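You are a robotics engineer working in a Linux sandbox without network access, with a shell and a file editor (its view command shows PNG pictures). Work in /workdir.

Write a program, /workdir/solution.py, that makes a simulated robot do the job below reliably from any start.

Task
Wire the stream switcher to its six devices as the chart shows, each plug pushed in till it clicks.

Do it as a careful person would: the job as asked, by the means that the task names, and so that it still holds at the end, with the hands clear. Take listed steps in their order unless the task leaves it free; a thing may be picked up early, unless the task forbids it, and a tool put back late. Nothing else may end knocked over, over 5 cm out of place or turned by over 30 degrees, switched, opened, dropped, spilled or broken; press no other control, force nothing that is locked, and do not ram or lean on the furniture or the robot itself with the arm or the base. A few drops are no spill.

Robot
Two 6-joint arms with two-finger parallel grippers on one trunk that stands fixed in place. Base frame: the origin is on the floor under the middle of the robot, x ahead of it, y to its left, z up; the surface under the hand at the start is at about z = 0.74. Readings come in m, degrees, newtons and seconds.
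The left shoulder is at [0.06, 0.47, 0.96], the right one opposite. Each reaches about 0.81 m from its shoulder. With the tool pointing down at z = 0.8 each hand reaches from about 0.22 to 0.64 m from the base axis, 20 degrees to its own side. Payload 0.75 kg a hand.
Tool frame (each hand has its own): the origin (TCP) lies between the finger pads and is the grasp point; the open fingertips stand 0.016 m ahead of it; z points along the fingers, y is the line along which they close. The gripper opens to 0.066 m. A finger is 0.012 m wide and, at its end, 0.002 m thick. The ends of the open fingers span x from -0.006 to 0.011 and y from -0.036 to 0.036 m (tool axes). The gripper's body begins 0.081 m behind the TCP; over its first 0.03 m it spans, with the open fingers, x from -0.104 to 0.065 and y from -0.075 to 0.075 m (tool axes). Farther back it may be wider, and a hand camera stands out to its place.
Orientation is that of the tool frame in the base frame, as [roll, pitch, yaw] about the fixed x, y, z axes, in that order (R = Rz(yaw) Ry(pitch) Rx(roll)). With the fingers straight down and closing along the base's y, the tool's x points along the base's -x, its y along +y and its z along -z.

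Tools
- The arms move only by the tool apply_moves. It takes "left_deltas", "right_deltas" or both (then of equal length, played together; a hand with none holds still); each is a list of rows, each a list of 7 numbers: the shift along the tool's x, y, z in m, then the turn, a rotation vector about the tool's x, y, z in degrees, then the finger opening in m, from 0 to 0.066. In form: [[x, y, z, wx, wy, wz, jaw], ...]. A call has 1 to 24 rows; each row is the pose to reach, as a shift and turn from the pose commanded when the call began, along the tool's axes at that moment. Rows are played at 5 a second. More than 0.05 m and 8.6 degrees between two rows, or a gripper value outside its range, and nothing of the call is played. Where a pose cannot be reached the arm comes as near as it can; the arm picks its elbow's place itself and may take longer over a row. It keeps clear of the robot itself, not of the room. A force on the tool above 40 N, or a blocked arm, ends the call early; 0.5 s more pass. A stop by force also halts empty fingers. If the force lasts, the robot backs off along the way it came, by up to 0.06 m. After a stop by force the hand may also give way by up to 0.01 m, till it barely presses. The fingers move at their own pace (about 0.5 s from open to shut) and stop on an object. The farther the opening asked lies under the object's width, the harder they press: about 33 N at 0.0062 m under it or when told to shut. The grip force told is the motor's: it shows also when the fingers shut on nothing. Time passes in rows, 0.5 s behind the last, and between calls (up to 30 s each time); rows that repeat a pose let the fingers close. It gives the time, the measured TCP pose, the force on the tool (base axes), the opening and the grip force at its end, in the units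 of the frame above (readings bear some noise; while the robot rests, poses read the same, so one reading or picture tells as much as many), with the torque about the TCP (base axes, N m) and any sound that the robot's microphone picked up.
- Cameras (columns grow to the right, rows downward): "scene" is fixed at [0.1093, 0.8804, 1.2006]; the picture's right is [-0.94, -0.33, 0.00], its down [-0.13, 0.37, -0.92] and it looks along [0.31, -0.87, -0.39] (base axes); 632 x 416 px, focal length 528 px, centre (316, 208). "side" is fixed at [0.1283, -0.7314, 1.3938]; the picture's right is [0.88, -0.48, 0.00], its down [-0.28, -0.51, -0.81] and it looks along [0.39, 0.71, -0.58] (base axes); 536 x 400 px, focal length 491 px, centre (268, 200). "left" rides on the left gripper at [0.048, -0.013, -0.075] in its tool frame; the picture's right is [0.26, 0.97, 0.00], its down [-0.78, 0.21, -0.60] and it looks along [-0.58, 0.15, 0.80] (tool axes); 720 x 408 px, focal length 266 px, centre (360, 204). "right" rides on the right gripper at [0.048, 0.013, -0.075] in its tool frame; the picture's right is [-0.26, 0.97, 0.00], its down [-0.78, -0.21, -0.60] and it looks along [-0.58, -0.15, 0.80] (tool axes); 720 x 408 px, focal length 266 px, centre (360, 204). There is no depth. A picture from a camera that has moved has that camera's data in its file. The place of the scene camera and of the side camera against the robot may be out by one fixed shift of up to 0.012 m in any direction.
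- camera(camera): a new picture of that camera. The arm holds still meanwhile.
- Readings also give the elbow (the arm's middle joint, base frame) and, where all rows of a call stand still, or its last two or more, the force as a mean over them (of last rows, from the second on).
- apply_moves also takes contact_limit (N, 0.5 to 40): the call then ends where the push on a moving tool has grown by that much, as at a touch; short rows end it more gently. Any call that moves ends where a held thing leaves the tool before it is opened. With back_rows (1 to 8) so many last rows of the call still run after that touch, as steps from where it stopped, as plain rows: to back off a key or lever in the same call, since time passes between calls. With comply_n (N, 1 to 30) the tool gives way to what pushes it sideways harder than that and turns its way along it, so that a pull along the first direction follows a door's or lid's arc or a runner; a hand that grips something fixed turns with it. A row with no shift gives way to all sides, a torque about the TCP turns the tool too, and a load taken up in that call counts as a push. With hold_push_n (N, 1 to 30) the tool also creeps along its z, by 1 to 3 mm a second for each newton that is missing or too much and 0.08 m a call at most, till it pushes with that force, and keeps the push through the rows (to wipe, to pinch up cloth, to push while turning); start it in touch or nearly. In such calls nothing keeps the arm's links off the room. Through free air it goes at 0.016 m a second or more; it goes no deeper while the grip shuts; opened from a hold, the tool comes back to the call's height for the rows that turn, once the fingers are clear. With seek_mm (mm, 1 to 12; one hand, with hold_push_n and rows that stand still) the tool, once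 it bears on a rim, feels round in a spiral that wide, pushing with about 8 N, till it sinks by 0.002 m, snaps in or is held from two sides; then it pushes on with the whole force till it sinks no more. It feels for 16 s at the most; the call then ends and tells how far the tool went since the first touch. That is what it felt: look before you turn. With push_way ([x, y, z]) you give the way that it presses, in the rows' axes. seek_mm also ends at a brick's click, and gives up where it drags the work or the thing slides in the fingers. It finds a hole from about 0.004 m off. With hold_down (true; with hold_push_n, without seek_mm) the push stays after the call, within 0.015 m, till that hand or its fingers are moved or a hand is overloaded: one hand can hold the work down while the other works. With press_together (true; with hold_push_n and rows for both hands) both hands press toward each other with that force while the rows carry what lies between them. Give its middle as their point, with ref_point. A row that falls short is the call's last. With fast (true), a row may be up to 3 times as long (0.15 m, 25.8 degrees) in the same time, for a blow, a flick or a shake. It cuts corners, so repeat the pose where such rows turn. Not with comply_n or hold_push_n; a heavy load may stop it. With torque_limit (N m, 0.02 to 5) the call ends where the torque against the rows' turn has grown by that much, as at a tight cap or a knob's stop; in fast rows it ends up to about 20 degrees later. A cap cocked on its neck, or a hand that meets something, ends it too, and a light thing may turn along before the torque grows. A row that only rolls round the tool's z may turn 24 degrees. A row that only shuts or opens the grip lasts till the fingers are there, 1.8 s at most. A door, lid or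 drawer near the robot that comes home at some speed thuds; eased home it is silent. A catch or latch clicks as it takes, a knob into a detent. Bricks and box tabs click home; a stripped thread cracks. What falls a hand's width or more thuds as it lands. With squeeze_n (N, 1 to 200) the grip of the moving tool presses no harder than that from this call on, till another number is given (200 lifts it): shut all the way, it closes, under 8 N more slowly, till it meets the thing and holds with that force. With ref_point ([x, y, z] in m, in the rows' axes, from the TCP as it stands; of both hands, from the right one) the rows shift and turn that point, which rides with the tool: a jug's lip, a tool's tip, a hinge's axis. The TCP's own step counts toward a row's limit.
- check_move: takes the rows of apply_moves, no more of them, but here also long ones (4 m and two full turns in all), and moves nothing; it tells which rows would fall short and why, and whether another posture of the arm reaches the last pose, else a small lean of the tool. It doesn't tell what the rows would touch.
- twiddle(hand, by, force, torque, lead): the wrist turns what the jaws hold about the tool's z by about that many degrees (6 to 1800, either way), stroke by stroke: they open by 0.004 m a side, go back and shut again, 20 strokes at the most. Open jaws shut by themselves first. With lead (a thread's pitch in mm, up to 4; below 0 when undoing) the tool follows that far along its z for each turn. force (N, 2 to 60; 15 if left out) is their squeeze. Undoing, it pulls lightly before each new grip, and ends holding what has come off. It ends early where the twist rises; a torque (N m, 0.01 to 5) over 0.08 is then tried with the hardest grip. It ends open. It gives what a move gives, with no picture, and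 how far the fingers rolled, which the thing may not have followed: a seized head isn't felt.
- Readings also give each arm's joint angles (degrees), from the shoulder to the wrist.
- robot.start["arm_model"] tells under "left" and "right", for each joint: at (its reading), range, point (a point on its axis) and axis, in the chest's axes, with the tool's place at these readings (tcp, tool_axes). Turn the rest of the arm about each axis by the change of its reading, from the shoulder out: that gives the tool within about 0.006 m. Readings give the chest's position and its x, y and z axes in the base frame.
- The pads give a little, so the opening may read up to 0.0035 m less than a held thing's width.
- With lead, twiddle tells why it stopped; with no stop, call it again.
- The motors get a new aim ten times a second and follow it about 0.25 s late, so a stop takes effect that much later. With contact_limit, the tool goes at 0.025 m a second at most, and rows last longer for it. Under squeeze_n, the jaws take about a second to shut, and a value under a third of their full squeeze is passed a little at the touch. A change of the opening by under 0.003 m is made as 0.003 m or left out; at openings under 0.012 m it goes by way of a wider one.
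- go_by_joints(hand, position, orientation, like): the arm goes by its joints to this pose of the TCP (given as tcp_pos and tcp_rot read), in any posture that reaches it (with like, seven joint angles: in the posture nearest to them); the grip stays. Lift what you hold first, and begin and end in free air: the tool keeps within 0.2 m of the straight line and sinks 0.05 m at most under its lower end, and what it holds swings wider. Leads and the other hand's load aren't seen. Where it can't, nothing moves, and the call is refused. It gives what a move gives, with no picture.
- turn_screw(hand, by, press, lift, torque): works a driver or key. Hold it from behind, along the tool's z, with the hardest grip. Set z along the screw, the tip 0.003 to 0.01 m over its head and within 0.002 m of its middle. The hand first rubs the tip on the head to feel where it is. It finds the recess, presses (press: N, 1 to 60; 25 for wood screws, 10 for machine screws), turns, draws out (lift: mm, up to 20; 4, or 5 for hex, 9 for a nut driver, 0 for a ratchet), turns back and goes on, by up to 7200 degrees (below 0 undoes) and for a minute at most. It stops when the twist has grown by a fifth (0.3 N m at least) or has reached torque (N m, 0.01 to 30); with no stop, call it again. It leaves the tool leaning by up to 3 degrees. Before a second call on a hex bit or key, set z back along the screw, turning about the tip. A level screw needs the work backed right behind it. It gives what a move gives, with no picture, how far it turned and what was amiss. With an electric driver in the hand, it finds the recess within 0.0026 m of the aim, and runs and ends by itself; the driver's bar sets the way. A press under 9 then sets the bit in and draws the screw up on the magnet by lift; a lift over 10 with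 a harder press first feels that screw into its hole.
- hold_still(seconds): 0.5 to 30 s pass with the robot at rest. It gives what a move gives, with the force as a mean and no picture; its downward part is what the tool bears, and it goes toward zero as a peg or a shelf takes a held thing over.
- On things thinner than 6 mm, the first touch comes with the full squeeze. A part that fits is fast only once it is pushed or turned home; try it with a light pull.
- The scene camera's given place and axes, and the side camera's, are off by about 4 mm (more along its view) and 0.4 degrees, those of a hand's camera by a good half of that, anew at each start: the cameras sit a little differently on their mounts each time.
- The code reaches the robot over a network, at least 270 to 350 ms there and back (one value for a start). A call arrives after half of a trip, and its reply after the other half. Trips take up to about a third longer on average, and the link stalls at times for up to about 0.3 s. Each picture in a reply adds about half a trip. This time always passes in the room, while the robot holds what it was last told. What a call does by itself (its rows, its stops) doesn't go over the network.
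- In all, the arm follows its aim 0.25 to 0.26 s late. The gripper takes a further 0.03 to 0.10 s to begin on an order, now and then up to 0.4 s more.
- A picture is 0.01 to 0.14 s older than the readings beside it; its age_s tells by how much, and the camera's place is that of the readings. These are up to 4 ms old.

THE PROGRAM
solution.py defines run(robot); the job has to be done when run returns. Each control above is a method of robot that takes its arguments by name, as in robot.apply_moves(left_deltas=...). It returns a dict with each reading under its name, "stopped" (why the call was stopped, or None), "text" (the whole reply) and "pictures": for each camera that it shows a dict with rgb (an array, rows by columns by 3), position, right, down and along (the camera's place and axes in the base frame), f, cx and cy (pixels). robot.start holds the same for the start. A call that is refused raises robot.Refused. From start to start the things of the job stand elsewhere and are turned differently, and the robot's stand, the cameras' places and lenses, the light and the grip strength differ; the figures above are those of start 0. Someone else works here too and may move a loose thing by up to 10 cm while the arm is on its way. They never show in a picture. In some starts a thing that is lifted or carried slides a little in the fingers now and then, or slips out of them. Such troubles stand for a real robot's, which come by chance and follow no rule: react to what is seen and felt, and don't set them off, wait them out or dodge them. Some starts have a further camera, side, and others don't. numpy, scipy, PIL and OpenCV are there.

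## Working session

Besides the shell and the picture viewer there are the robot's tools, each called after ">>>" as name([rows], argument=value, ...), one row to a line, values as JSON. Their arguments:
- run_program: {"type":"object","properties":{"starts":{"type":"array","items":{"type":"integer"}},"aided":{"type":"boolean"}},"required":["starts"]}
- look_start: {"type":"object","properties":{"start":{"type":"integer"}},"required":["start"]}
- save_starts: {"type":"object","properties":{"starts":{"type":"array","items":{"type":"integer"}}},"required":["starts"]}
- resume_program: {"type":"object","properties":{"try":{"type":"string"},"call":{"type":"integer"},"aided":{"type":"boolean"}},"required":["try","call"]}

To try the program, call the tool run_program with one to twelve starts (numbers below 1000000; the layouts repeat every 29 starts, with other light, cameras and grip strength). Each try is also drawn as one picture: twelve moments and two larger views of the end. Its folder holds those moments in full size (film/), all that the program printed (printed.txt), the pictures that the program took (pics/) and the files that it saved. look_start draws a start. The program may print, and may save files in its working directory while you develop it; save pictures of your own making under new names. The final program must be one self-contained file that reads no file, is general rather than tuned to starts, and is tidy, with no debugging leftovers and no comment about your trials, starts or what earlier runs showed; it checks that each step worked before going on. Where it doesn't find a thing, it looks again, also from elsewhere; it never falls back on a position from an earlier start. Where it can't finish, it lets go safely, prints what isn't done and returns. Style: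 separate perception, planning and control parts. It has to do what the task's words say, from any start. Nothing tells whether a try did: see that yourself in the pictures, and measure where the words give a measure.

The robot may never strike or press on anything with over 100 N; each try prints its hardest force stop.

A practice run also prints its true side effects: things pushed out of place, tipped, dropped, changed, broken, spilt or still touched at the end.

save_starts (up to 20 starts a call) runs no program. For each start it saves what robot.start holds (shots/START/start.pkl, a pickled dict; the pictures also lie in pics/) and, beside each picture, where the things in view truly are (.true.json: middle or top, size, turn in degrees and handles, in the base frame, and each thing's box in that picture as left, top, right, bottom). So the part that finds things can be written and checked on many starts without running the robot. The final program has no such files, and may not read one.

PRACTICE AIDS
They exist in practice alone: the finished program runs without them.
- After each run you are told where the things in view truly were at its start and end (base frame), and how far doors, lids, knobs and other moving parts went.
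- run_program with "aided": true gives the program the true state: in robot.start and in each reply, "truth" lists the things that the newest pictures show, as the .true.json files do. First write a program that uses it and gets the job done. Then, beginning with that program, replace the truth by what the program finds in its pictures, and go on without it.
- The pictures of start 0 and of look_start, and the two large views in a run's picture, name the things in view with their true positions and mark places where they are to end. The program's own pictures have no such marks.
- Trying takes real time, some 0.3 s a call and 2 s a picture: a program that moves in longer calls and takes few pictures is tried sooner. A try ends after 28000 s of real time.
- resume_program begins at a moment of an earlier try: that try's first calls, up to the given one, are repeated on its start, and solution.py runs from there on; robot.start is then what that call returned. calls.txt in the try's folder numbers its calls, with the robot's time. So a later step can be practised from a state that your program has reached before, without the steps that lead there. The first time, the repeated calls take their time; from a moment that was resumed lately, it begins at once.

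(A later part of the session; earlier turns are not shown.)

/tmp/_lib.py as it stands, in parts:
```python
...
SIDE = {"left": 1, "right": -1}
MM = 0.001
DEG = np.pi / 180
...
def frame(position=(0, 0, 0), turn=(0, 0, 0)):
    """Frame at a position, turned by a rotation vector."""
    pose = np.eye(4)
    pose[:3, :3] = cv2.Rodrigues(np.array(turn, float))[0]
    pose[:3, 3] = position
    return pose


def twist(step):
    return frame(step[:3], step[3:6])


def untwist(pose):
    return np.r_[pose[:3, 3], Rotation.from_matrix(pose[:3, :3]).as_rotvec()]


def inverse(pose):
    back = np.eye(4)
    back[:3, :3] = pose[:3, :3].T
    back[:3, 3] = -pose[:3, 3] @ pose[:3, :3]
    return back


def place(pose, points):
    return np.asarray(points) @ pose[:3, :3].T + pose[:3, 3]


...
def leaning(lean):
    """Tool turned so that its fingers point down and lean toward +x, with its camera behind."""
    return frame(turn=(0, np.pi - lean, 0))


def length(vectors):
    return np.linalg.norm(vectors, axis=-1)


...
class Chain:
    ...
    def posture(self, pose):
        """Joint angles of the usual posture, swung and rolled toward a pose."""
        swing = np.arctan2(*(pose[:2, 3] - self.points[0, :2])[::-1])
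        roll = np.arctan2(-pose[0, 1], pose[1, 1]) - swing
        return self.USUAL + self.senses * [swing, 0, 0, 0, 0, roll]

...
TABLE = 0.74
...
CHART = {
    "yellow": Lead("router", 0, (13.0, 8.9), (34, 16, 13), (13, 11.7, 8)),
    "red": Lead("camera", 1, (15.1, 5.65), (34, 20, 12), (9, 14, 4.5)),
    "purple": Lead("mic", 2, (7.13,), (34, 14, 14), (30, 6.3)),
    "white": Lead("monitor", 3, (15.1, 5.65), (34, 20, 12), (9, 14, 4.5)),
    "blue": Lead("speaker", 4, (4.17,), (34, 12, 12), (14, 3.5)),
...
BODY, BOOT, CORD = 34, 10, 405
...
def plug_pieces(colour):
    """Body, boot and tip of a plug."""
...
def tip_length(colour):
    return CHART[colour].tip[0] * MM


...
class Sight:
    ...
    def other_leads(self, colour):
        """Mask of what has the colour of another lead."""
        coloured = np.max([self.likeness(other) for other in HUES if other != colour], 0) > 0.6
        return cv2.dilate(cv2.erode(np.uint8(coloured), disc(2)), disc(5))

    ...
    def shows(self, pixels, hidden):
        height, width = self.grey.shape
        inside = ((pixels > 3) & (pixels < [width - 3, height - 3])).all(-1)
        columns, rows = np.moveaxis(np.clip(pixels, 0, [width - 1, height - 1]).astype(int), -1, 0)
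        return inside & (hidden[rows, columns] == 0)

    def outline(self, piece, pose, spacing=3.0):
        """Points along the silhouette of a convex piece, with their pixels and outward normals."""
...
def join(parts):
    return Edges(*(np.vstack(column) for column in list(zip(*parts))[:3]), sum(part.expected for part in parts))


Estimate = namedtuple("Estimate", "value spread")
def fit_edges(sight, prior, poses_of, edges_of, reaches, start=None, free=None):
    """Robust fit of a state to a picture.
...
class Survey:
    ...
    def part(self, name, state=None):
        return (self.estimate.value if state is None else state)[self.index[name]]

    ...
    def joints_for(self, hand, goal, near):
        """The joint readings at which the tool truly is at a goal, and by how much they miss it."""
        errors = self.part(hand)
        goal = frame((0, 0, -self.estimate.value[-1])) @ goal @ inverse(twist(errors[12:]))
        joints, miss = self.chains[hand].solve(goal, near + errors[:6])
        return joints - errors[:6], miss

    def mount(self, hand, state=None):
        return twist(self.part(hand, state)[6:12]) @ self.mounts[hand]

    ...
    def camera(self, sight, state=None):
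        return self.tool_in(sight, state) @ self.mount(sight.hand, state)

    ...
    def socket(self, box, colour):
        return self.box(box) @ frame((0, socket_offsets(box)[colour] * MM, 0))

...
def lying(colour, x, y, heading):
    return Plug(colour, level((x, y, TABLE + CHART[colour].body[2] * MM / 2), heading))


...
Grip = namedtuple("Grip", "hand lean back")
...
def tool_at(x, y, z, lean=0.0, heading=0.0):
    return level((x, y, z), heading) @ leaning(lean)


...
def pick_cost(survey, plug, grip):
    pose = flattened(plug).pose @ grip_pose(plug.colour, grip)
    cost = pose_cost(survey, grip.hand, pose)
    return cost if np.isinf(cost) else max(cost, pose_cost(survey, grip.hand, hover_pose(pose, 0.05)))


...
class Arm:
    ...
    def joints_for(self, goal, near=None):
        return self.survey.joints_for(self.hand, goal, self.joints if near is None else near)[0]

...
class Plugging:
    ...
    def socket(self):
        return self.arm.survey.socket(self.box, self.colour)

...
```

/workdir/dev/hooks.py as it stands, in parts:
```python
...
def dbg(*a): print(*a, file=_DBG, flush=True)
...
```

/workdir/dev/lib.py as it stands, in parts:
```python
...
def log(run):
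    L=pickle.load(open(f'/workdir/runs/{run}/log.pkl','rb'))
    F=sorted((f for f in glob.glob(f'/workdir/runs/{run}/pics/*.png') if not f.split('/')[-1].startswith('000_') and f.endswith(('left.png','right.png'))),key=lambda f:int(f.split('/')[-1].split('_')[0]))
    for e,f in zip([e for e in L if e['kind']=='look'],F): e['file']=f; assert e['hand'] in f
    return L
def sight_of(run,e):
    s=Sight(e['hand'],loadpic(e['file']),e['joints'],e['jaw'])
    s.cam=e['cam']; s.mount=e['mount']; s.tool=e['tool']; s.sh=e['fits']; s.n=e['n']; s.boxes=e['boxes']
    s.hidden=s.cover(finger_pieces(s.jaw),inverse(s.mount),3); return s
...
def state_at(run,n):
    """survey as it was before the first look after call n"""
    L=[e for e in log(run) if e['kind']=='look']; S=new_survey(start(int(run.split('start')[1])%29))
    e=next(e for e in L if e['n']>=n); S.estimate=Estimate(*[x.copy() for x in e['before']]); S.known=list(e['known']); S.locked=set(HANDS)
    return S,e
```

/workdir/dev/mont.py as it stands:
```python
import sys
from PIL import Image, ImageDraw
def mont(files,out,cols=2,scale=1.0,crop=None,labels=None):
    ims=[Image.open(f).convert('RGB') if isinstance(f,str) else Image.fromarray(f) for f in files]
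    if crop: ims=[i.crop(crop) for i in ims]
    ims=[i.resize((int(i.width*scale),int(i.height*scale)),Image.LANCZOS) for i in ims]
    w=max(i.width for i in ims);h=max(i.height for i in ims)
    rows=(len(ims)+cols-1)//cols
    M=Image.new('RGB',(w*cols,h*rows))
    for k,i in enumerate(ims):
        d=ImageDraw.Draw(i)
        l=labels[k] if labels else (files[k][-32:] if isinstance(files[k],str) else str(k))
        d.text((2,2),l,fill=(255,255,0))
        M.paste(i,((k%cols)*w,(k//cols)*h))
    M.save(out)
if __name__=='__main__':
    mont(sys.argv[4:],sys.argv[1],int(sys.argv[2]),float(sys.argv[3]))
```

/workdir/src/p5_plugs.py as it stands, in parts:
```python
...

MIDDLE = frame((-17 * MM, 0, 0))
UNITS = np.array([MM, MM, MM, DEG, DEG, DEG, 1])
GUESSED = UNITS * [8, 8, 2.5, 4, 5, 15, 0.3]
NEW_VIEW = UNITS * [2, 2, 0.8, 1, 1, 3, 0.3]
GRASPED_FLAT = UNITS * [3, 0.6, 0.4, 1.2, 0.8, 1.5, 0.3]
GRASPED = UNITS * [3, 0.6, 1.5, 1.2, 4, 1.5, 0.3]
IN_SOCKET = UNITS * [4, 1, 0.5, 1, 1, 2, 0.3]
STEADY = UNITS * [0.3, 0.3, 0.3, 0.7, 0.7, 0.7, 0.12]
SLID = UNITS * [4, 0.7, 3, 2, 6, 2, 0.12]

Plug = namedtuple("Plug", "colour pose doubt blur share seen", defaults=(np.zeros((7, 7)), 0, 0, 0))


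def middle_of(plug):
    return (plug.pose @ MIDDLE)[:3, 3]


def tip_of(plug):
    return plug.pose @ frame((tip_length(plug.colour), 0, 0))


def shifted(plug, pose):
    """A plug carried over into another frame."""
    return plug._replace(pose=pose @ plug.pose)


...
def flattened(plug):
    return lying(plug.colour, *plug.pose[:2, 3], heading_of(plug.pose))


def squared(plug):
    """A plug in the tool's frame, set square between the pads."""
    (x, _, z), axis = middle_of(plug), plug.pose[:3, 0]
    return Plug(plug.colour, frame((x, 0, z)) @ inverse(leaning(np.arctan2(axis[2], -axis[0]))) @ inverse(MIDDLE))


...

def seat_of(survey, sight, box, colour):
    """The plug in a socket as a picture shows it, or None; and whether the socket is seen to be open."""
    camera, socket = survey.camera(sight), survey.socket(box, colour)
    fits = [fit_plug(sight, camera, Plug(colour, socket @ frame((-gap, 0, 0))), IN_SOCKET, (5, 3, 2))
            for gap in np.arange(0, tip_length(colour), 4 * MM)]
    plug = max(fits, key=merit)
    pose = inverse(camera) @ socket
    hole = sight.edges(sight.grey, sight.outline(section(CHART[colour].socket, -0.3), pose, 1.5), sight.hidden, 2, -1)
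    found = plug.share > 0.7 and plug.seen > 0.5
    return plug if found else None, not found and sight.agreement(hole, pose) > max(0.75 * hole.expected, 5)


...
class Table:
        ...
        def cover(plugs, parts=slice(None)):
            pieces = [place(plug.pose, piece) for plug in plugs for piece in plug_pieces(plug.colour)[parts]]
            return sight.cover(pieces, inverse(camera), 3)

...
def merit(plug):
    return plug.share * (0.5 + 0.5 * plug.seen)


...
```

```bash
cd /workdir && awk '/^== #107/,/^== #143/' runs/015_start4/dbg.txt | cut -c1-170 | sed -n '12,42p'; awk '/^== #112/,/^== #179/' runs/015_start0/dbg.txt | cut -c1-170 | sed -n '1,32p';  awk '/^== #41 /,/^  #62 /' runs/015_start0/dbg.txt | cut -c1-170 | tail -12
```

```text
  #116 t154 la [455.3  89.5 757.9] F[10.5, -15.4, -4.7] w33.9  
  #117 t155 la [456.8  87.9 763.4] F[-2.2, 3.4, -2.8] w33.9  
  #118 t156 la [457.1  87.5 763.6] F[6.4, -7.0, -0.4] w18.9  
  look 119 {'swi': 0.93, 'rou': 1.0, 'cam': 1.0}  
    grasped [-7.4  1.1 28.1][-177.2  -44.8  175.4] s0.74 b0.04 sd0.5 from [-7.4  2.9 28.8][-177.1  -44.6  179.6]
  #120 t158 la [457.1  87.3 785.8] F[10.7, -14.6, -4.8] w18.9  
  look 121 {'swi': 0.98, 'rou': 1.0, 'cam': 1.0}  held [-7.3  1.3 28.1][-176.8  -44.8  174.9] s0.74 b0.07
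  #122 t160 la [453.1  85.3 814.7] F[-10.0, 15.8, 2.5] w18.9  ['left hand out of reach, approached as far as the arm can: row 3 (row 3: joint 2 at its end (1 is at the sh
  look 123 {'swi': 0.99, 'rou': 1.0, 'cam': 1.0}  held [-7.5  1.2 28.3][-177.2  -45.9  175.1] s0.77 b-0.04
  #124 t162 la [444.4  96.3 787.6] F[11.2, -16.0, -5.7] w18.9  
  look 125 {'swi': 0.96} [529.5  36.9   3.4] held [-7.4  1.2 28.2][-177.2  -46.   175.1] s0.80 b-0.04
  #126 t164 la [451.1  91.7 789.6] F[-9.9, 15.3, 3.9] w18.9  ['left hand out of reach, approached as far as the arm can: row 3 (row 3: joint 2 at its end (1 is at the sho
  look 127 {'swi': 0.97} [529.7  36.9   3.4] held [-7.4  1.2 28.3][-177.   -45.9  174.9] s0.75 b-0.03
  #128 t168 la [500.4  52.6 779.9] F[-1.3, -13.2, 1.5] w18.9  
  #129 t171 la [520.   39.4 773.7] F[-1.3, -14.3, -1.4] w18.9  
  #130 t173 la [520.8  38.6 772.2] F[7.0, -10.1, -2.5] w18.9 STOP 4 (left hand): the force on the tool passed its limit at 40 N (the readings are from after the stop); th
!! #130 stopped in row 4 (left hand): the force on the tool passed its limit at 40 N (the readings
  #131 t174 la [474.1  41.  770.7] F[7.1, -12.4, -5.1] w18.9  
  #132 t176 la [475.8  38.2 768.2] F[-5.6, 11.7, 8.7] w18.9  
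  #133 t177 la [476.3  37.3 767.1] F[6.7, -6.7, 8.2] w18.9  
  #134 t178 la [476.2  37.1 767.1] F[1.2, -3.6, -0.2] w30.8  
  #135 t180 la [438.4  31.9 769.1] F[7.4, -11.8, -5.2] w30.8  
  #136 t182 la [431.7  29.1 885.9] F[0.8, 0.3, -4.9] w65.8  
  map y(465,310,-3) y(460,242,-2) r(463,-98,-10) r(492,-30,-4) p(473,392,-26) p(506,447,-28) w(496,48,21) b(454,-306,-7) b(448,-374,-4) g(527,-196,-20) g(503,-262,-20) | 
  #137 t184 lg [405.1  44.8 887.8] F[-1.1, -1.1, -3.3] w65.8  
  look 138 {'swi': 1.0, 'mic': 1.0}  
  map y(461,241,-2)* y(466,311,-3)* r(463,-98,-11)* r(492,-30,-4) p(473,392,-26) p(506,447,-28) w(495,57,39)* b(454,-306,-7) b(448,-374,-4) g(527,-196,-20) g(503,-262,-20
  #139 t187 lg [413.8   5.7 898.7] F[-4.3, 7.1, -0.2] w65.8  
  look 140 {'swi': 1.0}  
  map y(466,310,-3)* y(461,241,-2)* r(463,-98,-11)* r(492,-31,-5)* p(473,392,-26) p(506,447,-28) w(491,56,41)* b(454,-306,-7) b(448,-374,-4) g(502,-261,-21)* g(527,-196,-
  #141 t191 lg [298.8 328.1 974.9] F[5.5, -4.2, 1.3] w65.8  
== #112 monitor w(457,21,-8) z743 s0.92 r lean31 back24 gap7 pull34 
  #113 t153 ra [404.2  31.5 815.6] F[-6.5, -13.1, 0.7] w33.8  
  look 114 {'swi': 1.0, 'mic': 1.0}  
    sight [454.5  24.9 744.7][ 0.3  0.9 -8.6] s0.97 seen1.00 b0.14 from [456.7  21.4 743.2][ 1.2  0.6 -8.4]
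  #115 t155 ra [418.7  32.  778.6] F[-7.6, -14.8, 3.1] w33.8  
  look 116 {'swi': 1.0, 'mic': 1.0}  
    sight [452.5  25.4 746.2][-0.   0.8 -8.7] s0.93 seen1.00 b0.04 from [454.5  24.9 744.7][ 0.3  0.9 -8.6]
  #117 t156 ra [427.2  32.7 761. ] F[-7.8, -14.4, 3.6] w33.8  
  #118 t158 ra [427.   31.3 757.7] F[8.1, 18.1, -4.8] w33.8  
  #119 t158 ra [425.9  28.3 757.7] F[8.7, 17.7, -5.4] w33.8  
  #120 t160 ra [425.2  28.2 759.6] F[6.2, 14.2, -5.9] w33.8  
  #121 t161 ra [425.5  29.3 761.8] F[8.1, 15.6, 0.1] w18.9  
  look 122 {'swi': 1.0, 'mic': 0.97, 'pow': 0.73}  
    grasped [-17.6  -0.6  28.5][ 179.3  -30.2 -179.4] s0.86 b0.34 sd0.6 from [-15.3   0.2  27.6][ 179.9  -31.6 -179.8]
  #123 t164 ra [391.7  34.1 783. ] F[6.4, 15.6, -5.4] w18.9  
  look 124 {'swi': 1.0, 'mic': 1.0}  held [-9.8 -0.6 29.1][ 176.5  -65.9 -175.9] s0.83 b0.55 slid
  #125 t169 ra [ 486.6 -172.9  799.5] F[3.9, 7.0, -6.5] w18.9  
  look 126 {'swi': 1.0, 'mon': 0.9, 'spe': 0.92, 'pow': 1.0}  held [-10.   -0.3  28.5][ 178.2  -65.6 -176.7] s0.86 b0.58
  #127 t171 ra [ 498.7 -183.9  785. ] F[-5.3, -3.5, 4.0] w18.9  
  look 128 {'mon': 0.87} [ 562.8 -174.4   -1.4] held [-10.   -0.4  28.5][ 178.4  -65.5 -176.8] s0.86 b0.58
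!! #128 the plug cannot be pushed home with this grip
  #129 t173 ra [ 464.  -161.3  797.5] F[4.4, 4.8, -7.7] w18.9  
  #130 t175 ra [ 465.9 -159.2  766.4] F[-4.7, -5.8, 10.6] w18.9  
  #131 t176 ra [ 468.6 -156.6  767.9] F[-1.8, -1.6, 3.5] w18.9 STOP 2 (right hand): the force on the tool passed its limit at 40 N (the readings are from after the stop);
!! #131 stopped in row 2 (right hand): the force on the tool passed its limit at 40 N (the reading
  #132 t178 ra [ 468.6 -156.7  768. ] F[-2.1, -1.9, 3.8] w30.7  
  #133 t179 ra [ 434.2 -158.3  778.4] F[4.1, 5.5, -6.7] w30.7  
  #134 t181 ra [ 435.7 -156.1  889.4] F[3.0, 4.9, -5.5] w65.8  
  map y(487,230,-4) y(502,319,-3) r(481,-65,2) r(514,-38,-9) p(469,417,15) p(485,346,10) w(461,173,13) w(493,-160,0) b(496,-300,-9) b(489,-368,-7) g(508,-204,-2) g(526,-1
  #135 t184 rg [ 420.1 -161.1  900.8] F[-7.8, -7.1, -1.2] w65.8  
  look 136 {'swi': 1.0, 'mon': 1.0, 'spe': 1.0}  
  map y(487,230,-4) y(502,319,-3) r(481,-67,1)* r(514,-38,-9) p(469,417,15) p(485,346,10) w(511,-165,-18)* w(461,173,13) b(486,-369,-9)* b(496,-300,-9) g(508,-205,-3)* g(
    grasped [-8.2  0.1 25.9][179.4 -29.5 178.7] s1.00 b0.04 sd0.4 from [-7.2 -1.6 26.5][179.2 -30.3 179.3]
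  #54 t72 ra [463.2   5.7 785.7] F[5.8, 12.4, -5.1] w18.9  
  look 55 {'swi': 1.0, 'mic': 1.0, 'spe': 0.94, 'pow': 1.0}  held [-8.4  0.1 25.9][-180.   -29.4  178.6] s1.00 b-0.11
  #56 t74 ra [497.1 -31.5 811. ] F[10.1, 13.4, -3.8] w20.3  
  look 57 {'swi': 1.0, 'mon': 0.98, 'spe': 1.0}  held [-11.9   3.2  41.6][ 144.1  -83.1 -142.4] s0.36 b0.01 slid
  #58 t76 ra [500.  -35.7 808.2] F[-1.8, -1.2, -1.0] w0.0 STOP 1 (right hand): the held thing left the tool; the commanded pose is now the measured one 
!! #58 stopped in row 1 (right hand): the held thing left the tool; the commanded pose is now the
  #59 t77 ra [499.9 -35.6 808.2] F[-2.1, -3.0, 0.6] w24.0  
  #60 t79 ra [483.  -39.4 834. ] F[9.1, 12.3, -2.9] w24.0  
  #61 t80 ra [453.  -34.8 891.8] F[7.3, 11.7, -2.0] w65.8  
  map y(502,319,-3) y(497,251,-2) r(481,-66,-3) r(532,-33,-8) p(492,367,15) p(471,436,16) w(473,189,4) w(463,101,4) b(487,-370,-8) b(497,-300,-9) g(521,-193,-5) g(527,-12
  #62 t82 rg [428.2 -32.2 898.5] F[-12.8, -14.7, -2.6] w65.8  
```

```bash
cd /workdir && python3 - <<'E'
import glob,re
import numpy as np
P=r'([yrpwbg])\((-?\d+),(-?\d+),(-?\d+)\)(\*?)'
seen=set()
for f in sorted(glob.glob('runs/015*/dbg.txt')):
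    L=[l.rstrip() for l in open(f) if l.startswith(('==','  map','!!'))]
    out=[]
    for i,l in enumerate(L):
        if l.startswith('==') and ' spot ' in l:
            (c,*a,_),(c2,*b,_)=re.findall(P,l); a=np.array(a,int); b=np.array(b,int)
            if any('STOP' in m or 'stopped' in m for m in L[i+1:i+3]): continue
            for m in L[i+1:]:
                if m.startswith('==') and f' {c}(' in m: break
                if m.startswith('  map'):
                    ps=[(np.array(p[1:4],int),p[4]) for p in re.findall(P,m) if p[0]==c]
                    ps.sort(key=lambda p:np.hypot(*(p[0]-b)[:2]))
                    if ps and ps[0][1]:
                        tw=ps[1][0] if len(ps)>1 else None
                        key=(f,c,tuple(b//12))
                        if key not in seen: out.append(f"{c} spot{b[:2]} d{ps[0][0]-b} twin{tw-[*b[:2],0] if tw is not None else 'in'}")
                        seen.add(key); break
    print(f[9:-8]); print('\n'.join('   '+o for o in out[:9]))
E
```

```text
start0
   g spot[ 507 -204] d[ 1 -1 -2] twin[19 80 -6]
   w spot[453  27] d[ 5 -2 -9] twin[  7 144   3]
   y spot[513 256] d[0 0 1] twin[-21  44  -5]
   g spot[510 -95] d[1 2 0] twinin
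start13
   r spot[506   1] d[ 3 -3 -2] twin[ -29 -143    2]
   g spot[ 521 -296] d[1 1 0] twin[-28 103  -8]
   y spot[502  83] d[ 4 -2  1] twin[  7 109  15]
   p spot[425  45] d[  1  -8 -18] twin[  0 274  51]
   r spot[406 -53] d[11 36 57] twin[ 145 -147   70]
   r spot[426 -45] d[16 27 44] twin[ 121 -155   77]
   r spot[426 -32] d[26 17 36] twin[ 110 -168  140]
   r spot[446 -38] d[22 16 35] twin[  90 -162  140]
   r spot[446 -34] d[22 17 33] twin[ 107 -167   48]
start17
   g spot[ 508 -127] d[ -6  -6 -16] twin[-97 -74 -27]
   w spot[397  58] d[ 16 -13 -18] twin[ 93 116  10]
   y spot[532 261] d[-3  6 18] twin[-26  36   9]
   g spot[ 522 -193] d[-4  2  1] twin[-28  59 -27]
   w spot[451  35] d[  8  -6 -21] twin[ 14 122  -6]
start20
   b spot[ 444 -354] d[  1  -3 -14] twin[-11  38 -36]
   y spot[454 138] d[ 0  3 15] twin[-46  93  31]
start24

start27
   r spot[515 -45] d[1 2 8] twin[-52  83  17]
   g spot[ 514 -121] d[ 1  6 21] twin[  9 -76  28]
   w spot[454 -11] d[ 7 -5 -7] twin[ 37 146  -9]
   y spot[494 273] d[-7 13 30] twin[-41  34  21]
   b spot[ 428 -315] d[ 0  4 13] twin[-65 109  38]
start4
   r spot[491 -27] d[ 1 -3 -4] twin[-29 -71 -10]
   r spot[497 -41] d[ 0  1 -2] twin[-34 -57 -10]
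   b spot[ 515 -305] d[-1 -1 -4] twin[-66 -72  -6]
start9
   w spot[496 153] d[5 6 4] twin[  -1 -105   25]
   w spot[446  39] d[  4 -12 -15] twin[ 53 121  10]
   w spot[446  27] d[ 12  -4 -16] twin[ 53 133  10]
   y spot[503 185] d[ 1 -1 -2] twin[  8 107   4]
```

```bash
cd /workdir/dev && cat > /tmp/ov.py <<'E'
import sys; sys.path.insert(0,'/workdir/dev')
from lib import *
S,e=state_at('015_start13',700)
def lim(hand,x,h):
    best=None
    for y in np.arange(0.2,-0.2,-0.005)*SIDE[hand]:
        p=lying('red',x,y,h*DEG)
        if min(pick_cost(S,p,Grip(hand,l*DEG,0.018)) for l in (10,19,31,40,46))<3: best=y
        else: break
    return best
for x in (0.38,0.42,0.46,0.50):
    print(x,[ (h,)+tuple(None if v is None else round(v*1e3) for v in (lim('left',x,h),lim('right',x,h))) for h in (-40,-20,0,20,40,60)])
ch=S.chains['left']
for x in (0.36,0.40,0.44,0.48,0.53):
  for y in (0.25,0.45):
    row=[]
    for l in (10,19,28,37):
        T=tool_at(x,y,0.76,l*DEG); q,m=S.joints_for('left',T,ch.posture(T)); row.append(np.degrees(q[[2,3,4]]).round().astype(int).tolist())
    print(x,y,row)
E
python3 /tmp/ov.py
```

```text
0.38 [(-40, -185, 25), (-20, -145, 45), (0, -90, 90), (20, -45, 145), (40, -20, 185), (60, -5, 195)]
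0.42 [(-40, -170, 0), (-20, -130, 25), (0, -75, 75), (20, -25, 130), (40, 0, 170), (60, 20, 185)]
0.46 [(-40, -150, -30), (-20, -115, 5), (0, -60, 60), (20, -5, 115), (40, 30, 150), (60, 50, 160)]
0.5 [(-40, -125, -70), (-20, -95, -20), (0, -40, 40), (20, 20, 95), (40, 70, -165), (60, 100, 120)]
0.36 0.25 [[121, -16, 24], [127, -43, 18], [131, -80, 18], [134, -104, 26]]
0.36 0.45 [[139, -5, 12], [145, -96, -1], [150, 7, -18], [155, 5, -36]]
0.4 0.25 [[114, -14, 27], [120, -36, 19], [125, -73, 17], [128, -103, 24]]
0.4 0.45 [[130, -4, 17], [137, -18, 3], [142, 10, -13], [147, 5, -29]]
0.44 0.25 [[106, -12, 31], [112, -30, 22], [117, -64, 17], [122, -99, 21]]
0.44 0.45 [[121, -3, 21], [128, -9, 7], [134, 17, -8], [139, 5, -23]]
0.48 0.25 [[97, -10, 36], [104, -24, 25], [110, -53, 18], [115, -92, 19]]
0.48 0.45 [[112, -3, 26], [119, -6, 12], [125, -102, 0], [131, 6, -18]]
0.53 0.25 [[83, -8, 42], [92, -19, 30], [99, -41, 20], [104, -79, 17]]
0.53 0.45 [[99, -3, 33], [107, -4, 19], [114, -15, 4], [120, 11, -11]]
```

```bash
cd /workdir && python3 - <<'E'
import re
p='src/p5_plugs.py'; s=open(p).read()
a=s.index('MIDDLE = frame'); b=s.index('def middle_of')
s=s[:a]+'''MIDDLE = frame((-17 * MM, 0, 0))
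UNITS = np.array([MM, MM, MM, DEG, DEG, DEG, 1])
GUESSED = UNITS * [8, 8, 2.5, 4, 5, 15, 0.3]
LYING_FLAT = UNITS * [5, 5, 0.6, 1, 1.2, 8, 0.3]
NEW_VIEW = UNITS * [2, 2, 0.8, 1, 1, 3, 0.3]
GRASPED_FLAT = UNITS * [3, 0.6, 0.4, 1.2, 0.8, 1.5, 0.3]
GRASPED = UNITS * [3, 0.6, 1.5, 1.2, 4, 1.5, 0.3]
IN_SOCKET = UNITS * [4, 1, 0.5, 1, 1, 2, 0.3]
STEADY = UNITS * [0.12, 0.15, 0.12, 0.4, 0.4, 0.4, 0.3]
PUSHED_BACK = UNITS * [3, 0.1, 0.05, 0.1, 0.1, 0.1, 0.3]
TIPPED = UNITS * [0.4, 0.15, 0.4, 0.4, 8, 0.4, 0.3]
SLID = UNITS * [4, 0.3, 3, 1, 5, 1, 0.2]

# share: how much of its outline a picture bears out; seen: how much is in view; engaged: its tip is in a socket.
Plug = namedtuple("Plug", "colour pose doubt blur share seen engaged", defaults=(np.zeros((7, 7)), 0, 0, 0, False))


'''+s[b:]
a=s.index('def squared'); b=s.index('def seat_of')
s=s[:a]+'''def is_sunk(plug):
    """Whether a pose would put a plug into the table."""
    return place(plug.pose, plug_pieces(plug.colour)[0])[:, 2].min() < TABLE - 2.5 * MM


def squared(plug):
    """A plug in the tool's frame, set square between the pads."""
    (x, _, z), axis = middle_of(plug), plug.pose[:3, 0]
    pose = frame((x, 0, z)) @ inverse(leaning(np.arctan2(axis[2], -axis[0]))) @ inverse(MIDDLE)
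    return Plug(plug.colour, pose, engaged=plug.engaged)


def plug_edges(sight, tone, hidden, plug, pose, reach):
    body, boot, tip = plug_pieces(plug.colour)
    neck, beyond = sight.outline(boot, pose, 2.5), hidden | sight.cover([body], pose, 2)
    sides = neck[0][:, 0] > boot[:, 0].min() + MM
    edges = [sight.edges(tone, sight.outline(body, pose, 2.5), hidden | sight.cover([boot], pose, 2), reach),
             sight.edges(tone, [part[sides] for part in neck], beyond, reach)]
    if tip_length(plug.colour) > 0.02 and not plug.engaged:
        point = sight.outline(tip, pose, 1)
        end = point[0][:, 0] > tip_length(plug.colour) - 2 * MM
        edges.append(sight.edges(sight.grey, [part[end] for part in point], beyond, min(reach, 5), 0))
    return join(edges)


def fit_plug(sight, camera, plug, drift, reaches=(8, 5, 3, 2), pitch=0.0):
    """Refine a plug that may have drifted by so much; it is given in the same frame as the camera."""
    tone, hidden = sight.tone(plug.colour), sight.hidden | sight.other_leads(plug.colour)
    seen_from = inverse(camera) @ plug.pose @ MIDDLE
    per_pixel = length(seen_from[:3, 3]) / sight.focal / (np.array(CHART[plug.colour].body) * MM / 2)

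    def poses_of(state):
        return [seen_from @ twist(state) @ np.diag([*(1 + state[6] * per_pixel), 1]) @ inverse(MIDDLE)]

    prior = Estimate(np.r_[np.zeros(6), plug.blur], plug.doubt + np.diag(drift ** 2))
    (state, doubt), [(good, expected)] = fit_edges(
        sight, prior, poses_of, lambda poses, reach: [plug_edges(sight, tone, hidden, plug, poses[0], reach)],
        reaches, prior.value + [0, 0, 0, 0, pitch, 0, 0])
    pose = seen_from @ twist(state) @ inverse(MIDDLE)
    pixels = sight.outline(plug_pieces(plug.colour)[0], pose)[1]
    seen = sight.shows(pixels, hidden).sum() / max(len(pixels), 1)
    return Plug(plug.colour, camera @ pose, doubt, state[6], good / max(expected, 1), seen, plug.engaged)


def preferred(likely, others, margin):
    """The best of the likely fits, unless another one is better by a margin."""
    best = max(likely, key=merit)
    return max([best] + [other for other in others if merit(other) > merit(best) + margin], key=merit)


def fit_resting(sight, camera, plug):
    """A plug seen again from nearer; on the table it most likely lies flat."""
    plug = plug._replace(blur=0)
    fits = [fit_plug(sight, camera, plug, NEW_VIEW), fit_plug(sight, camera, plug, GUESSED, (16, 10, 6, 3, 2))]
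    if plug.engaged:
        return preferred(fits[:1], fits[1:], 0.1)
    flat = [fit_plug(sight, camera, flattened(plug), LYING_FLAT, reaches) for reaches in ((7, 4, 3, 2), (14, 9, 5, 3, 2))]
    return preferred(flat, [fit for fit in fits if not is_sunk(fit)], 0.08)


def fit_grasped(sight, mount, tool, plug):
    """A plug just taken, in the tool's frame; it may have lain flat or with one end up."""
    reaches, seen = (10, 6, 4, 3, 2), squared(shifted(plug, inverse(tool)))
    fits = [fit_plug(sight, mount, seen, GRASPED, reaches, pitch * DEG) for pitch in (0, 6, -6)]
    if middle_of(plug)[2] - middle_of(flattened(plug))[2] > 2 * MM or abs(plug.pose[2, 0]) > 4 * DEG:
        return preferred(fits[:1], fits[1:], 0.05)
    seen = squared(shifted(flattened(plug), inverse(tool)))
    flat = [fit_plug(sight, mount, seen, GRASPED_FLAT, reaches[first:]) for first in (0, 2)]
    return preferred(flat, [fit for fit in fits if not is_sunk(shifted(fit, tool))], 0.12)


def visible_shift(mount, first, second):
    """How far the ends of a held plug have moved across the camera's view; along it, little can be seen."""
    ends = [(0, 0, 0), (-BODY * MM, 0, 0)]
    before, after = (place(plug.pose, ends) - mount[:3, 3] for plug in (first, second))
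    return (length(np.cross(after, before)) / length(before)).max()


def fit_held(sight, mount, grasped):
    """The held plug as it was grasped, unless the picture shows that it has slid; also tells whether it has."""
    grasped = grasped._replace(doubt=np.zeros((7, 7)))
    steady = fit_plug(sight, mount, grasped, STEADY * (0.1 if grasped.engaged else 1) ** (UNITS < 1), (4, 3, 2))
    if steady.share > 0.85:
        return steady, False
    if grasped.engaged:
        trials = [[(PUSHED_BACK, (7, 4, 3, 2), 0)]]
    else:
        trials = [[(TIPPED, (7, 4, 3, 2), pitch) for pitch in (0, 6, -6)],
                  [(SLID, (7, 4, 3, 2), 0), (SLID, (20, 13, 8, 4, 3, 2), 0)]]
    best = steady
    for trial in trials:
        fits = [fit_plug(sight, mount, grasped, drift, reaches, pitch * DEG) for drift, reaches, pitch in trial]
        best = preferred([best], [fit for fit in fits if fit.share > 0.75
                                  and 0.6 * MM < visible_shift(mount, grasped, fit) < 6 * MM], 0.17)
    return best, best is not steady


def lies_over(sight, mount, plug):
    """Whether another lead lies across a held plug."""
    return False


'''+s[b:]
s=s.replace("Plug(colour, socket @ frame((-gap, 0, 0))), IN_SOCKET","Plug(colour, socket @ frame((-gap, 0, 0)), engaged=True), IN_SOCKET")
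open(p,'w').write(s)
E
cat > dev/h1.py <<'E'
from lib import *
# replay the plug perception of every grasp in a run
def eul(T): return np.degrees(Rotation.from_matrix(T[:3,:3]).as_euler('xyz'))
def grasps(run):
    L=[e for e in log(run) if e['kind']=='look']
    for i,e in enumerate(L):
        if 'grasp' not in e: continue
        c=e['grasp'][0]; last=Plug(*e['grasp'])
        if last.pose[2,3]>0.757: continue
        cands=[Plug(cc,o['cam']@T) for o in L[:i-2][-12:] if o.get('scan') for cc,T in o['plugs'] if cc==c]
        cands=[p for p in cands if length(middle_of(p)-middle_of(last))<0.02]
        if not cands: continue
        held=[]
        for o in L[i+1:]:
            if 'held' not in o: break
            held.append(o)
        yield cands[-1],L[i-2:i],e,held
if __name__=='__main__':
  cols=sys.argv[1]
  for run in sys.argv[2:]:
    seen=set()
    for plug,sights_,g,held in grasps(run):
        key=(plug.colour,tuple((middle_of(plug)[:2]/0.03).astype(int)))
        if plug.colour[0] not in cols or key in seen: continue
        seen.add(key); t=f"{run[9:]} {g['n']} {plug.colour[0]}"
        for o in sights_:
            s=sight_of(run,o); plug=fit_resting(s,s.cam,plug); t+=f" z{(middle_of(plug)[2]-middle_of(flattened(plug))[2])*1e3:+.1f} p{eul(plug.pose)[1]:+.0f} s{plug.share:.2f}"
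        s=sight_of(run,g); G=fit_grasped(s,s.mount,s.tool,plug); W=shifted(G,s.tool)
        t+=f" |G z{(middle_of(W)[2]-middle_of(flattened(W))[2])*1e3:+.1f} p{eul(W.pose)[1]:+.0f} s{G.share:.2f} |"
        for o in held[:8]:
            s=sight_of(run,o); eng=False
            if o['args'] and o['args'][0] in o['boxes']:
                sock=o['boxes'][o['args'][0]]; eng=(inverse(sock)@o['tool']@tip_of(G))[0,3]>-0.001
            H,slid=fit_held(s,s.mount,G._replace(engaged=eng))
            t+=f" {H.share*100:.0f}"+('e' if eng else '')
            if slid: d=untwist(inverse(G.pose)@H.pose); t+=f"[{d[0]*1e3:+.1f},{d[2]*1e3:+.1f},{d[4]/DEG:+.0f}]"; G=H
        print(t,flush=True)
E
cd dev; time python3 h1.py w 015_start{0,4,9,13,17,20,27}
```

```text
0 95 w z+0.0 p+1 s0.96 z+0.1 p+1 s0.86 |G z+0.5 p-0 s0.85 | 69 60
0 122 w z-0.1 p+1 s0.99 z+0.2 p+0 s0.95 |G z+0.4 p-1 s0.86 | 63 68 84
0 146 w z+0.1 p+1 s0.96 z+0.2 p+1 s0.99 |G z+0.3 p+0 s0.91 | 74 88 89 97 89e 82e 82e 82e
0 284 w z+0.1 p+2 s0.98 z+0.3 p+2 s0.94 |G z-0.1 p+1 s0.92 | 63 97 100 92 100e 95e 92e 95
4 73 w z-0.0 p+1 s0.96 z+0.2 p+1 s0.97 |G z+0.3 p+0 s0.98 | 63 63 84 93 93e 93e 89e 89e
4 119 w z-0.0 p-0 s0.93 z+0.1 p+0 s0.90 |G z-0.0 p-1 s0.79 | 74 77 77 77
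4 175 w z+0.0 p+1 s0.97 z+0.2 p+1 s0.97 |G z+0.3 p+0 s0.95 | 64 84 75 82 80e 89 80e 82e
9 49 w z+0.0 p+1 s0.96 z+0.1 p+1 s0.89 |G z-0.1 p+0 s0.78 | 68 91
9 326 w z+0.1 p+1 s0.97 z+0.2 p+1 s0.98 |G z+0.2 p-0 s0.91 | 78 71
9 345 w z-0.0 p+1 s1.00 z+0.1 p+0 s1.00 |G z+0.2 p-0 s0.99 | 63 48
9 367 w z-0.0 p+1 s1.00 z+0.1 p+1 s1.00 |G z+0.2 p+0 s0.97 | 66 71
9 459 w z+0.1 p+1 s0.99 z+0.2 p+0 s0.95 |G z+0.3 p-0 s1.00 | 100 86 88 89 93e 93e 93e 93e
13 101 w z+0.0 p+1 s1.00 z+0.2 p+1 s1.00 |G z+0.2 p+0 s0.98 | 54 50 42 96 92 94 86e 83e
17 69 w z+0.0 p+1 s0.96 z+0.1 p+1 s0.79 |G z+0.2 p-0 s0.82 | 67 59
17 95 w z+0.0 p+1 s1.00 z+0.1 p+1 s0.77 |G z-0.1 p+0 s0.96 | 77 59
17 1056 w z-0.0 p+0 s0.96 z+0.1 p+1 s0.95 |G z+0.0 p+1 s0.97 | 76 56
17 1076 w z+0.0 p+1 s0.99 z-0.0 p+0 s0.89 |G z+0.2 p-0 s1.00 | 68 55
17 1525 w z-0.0 p+2 s1.00 z+0.2 p+1 s1.00 |G z+0.2 p+0 s0.98 | 100 79 78 79 86e 86e 88e 86e
17 1566 w z-0.1 p-0 s0.89 z-0.1 p+0 s0.88 |G z+0.0 p-1 s0.90 | 100 100 100 95 88 92 74e 81[-2.4,+7.6,-13]
17 1650 w z+0.0 p+0 s0.90 z+0.2 p-1 s0.82 |G z+0.0 p-0 s0.81 | 74 88 84 85 80e 80 86 86e
20 176 w z+0.0 p+1 s0.94 z+0.2 p+1 s0.98 |G z+0.2 p+1 s1.00 | 77 87 83 100 94e 98e 98e 87
20 247 w z+0.0 p+0 s0.97 z+0.2 p+1 s0.98 |G z+0.4 p+0 s0.98 | 70 100 90 100 97e 97e 95e
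27 94 w z+0.0 p+1 s1.00 z+0.0 p+0 s0.97 |G z+0.0 p+0 s0.92 | 64 59
27 118 w z+0.1 p+1 s0.96 z+0.0 p+1 s0.87 |G z+0.2 p-0 s0.82 | 69 79 65 75 81e 81e 81e
27 158 w z+0.1 p+1 s1.00 z+0.3 p+1 s0.95 |G z+0.2 p-0 s1.00 | 66 88 96 97 88e 98 98 93e
real	0m26.615s
user	0m25.096s
sys	0m0.405s
```

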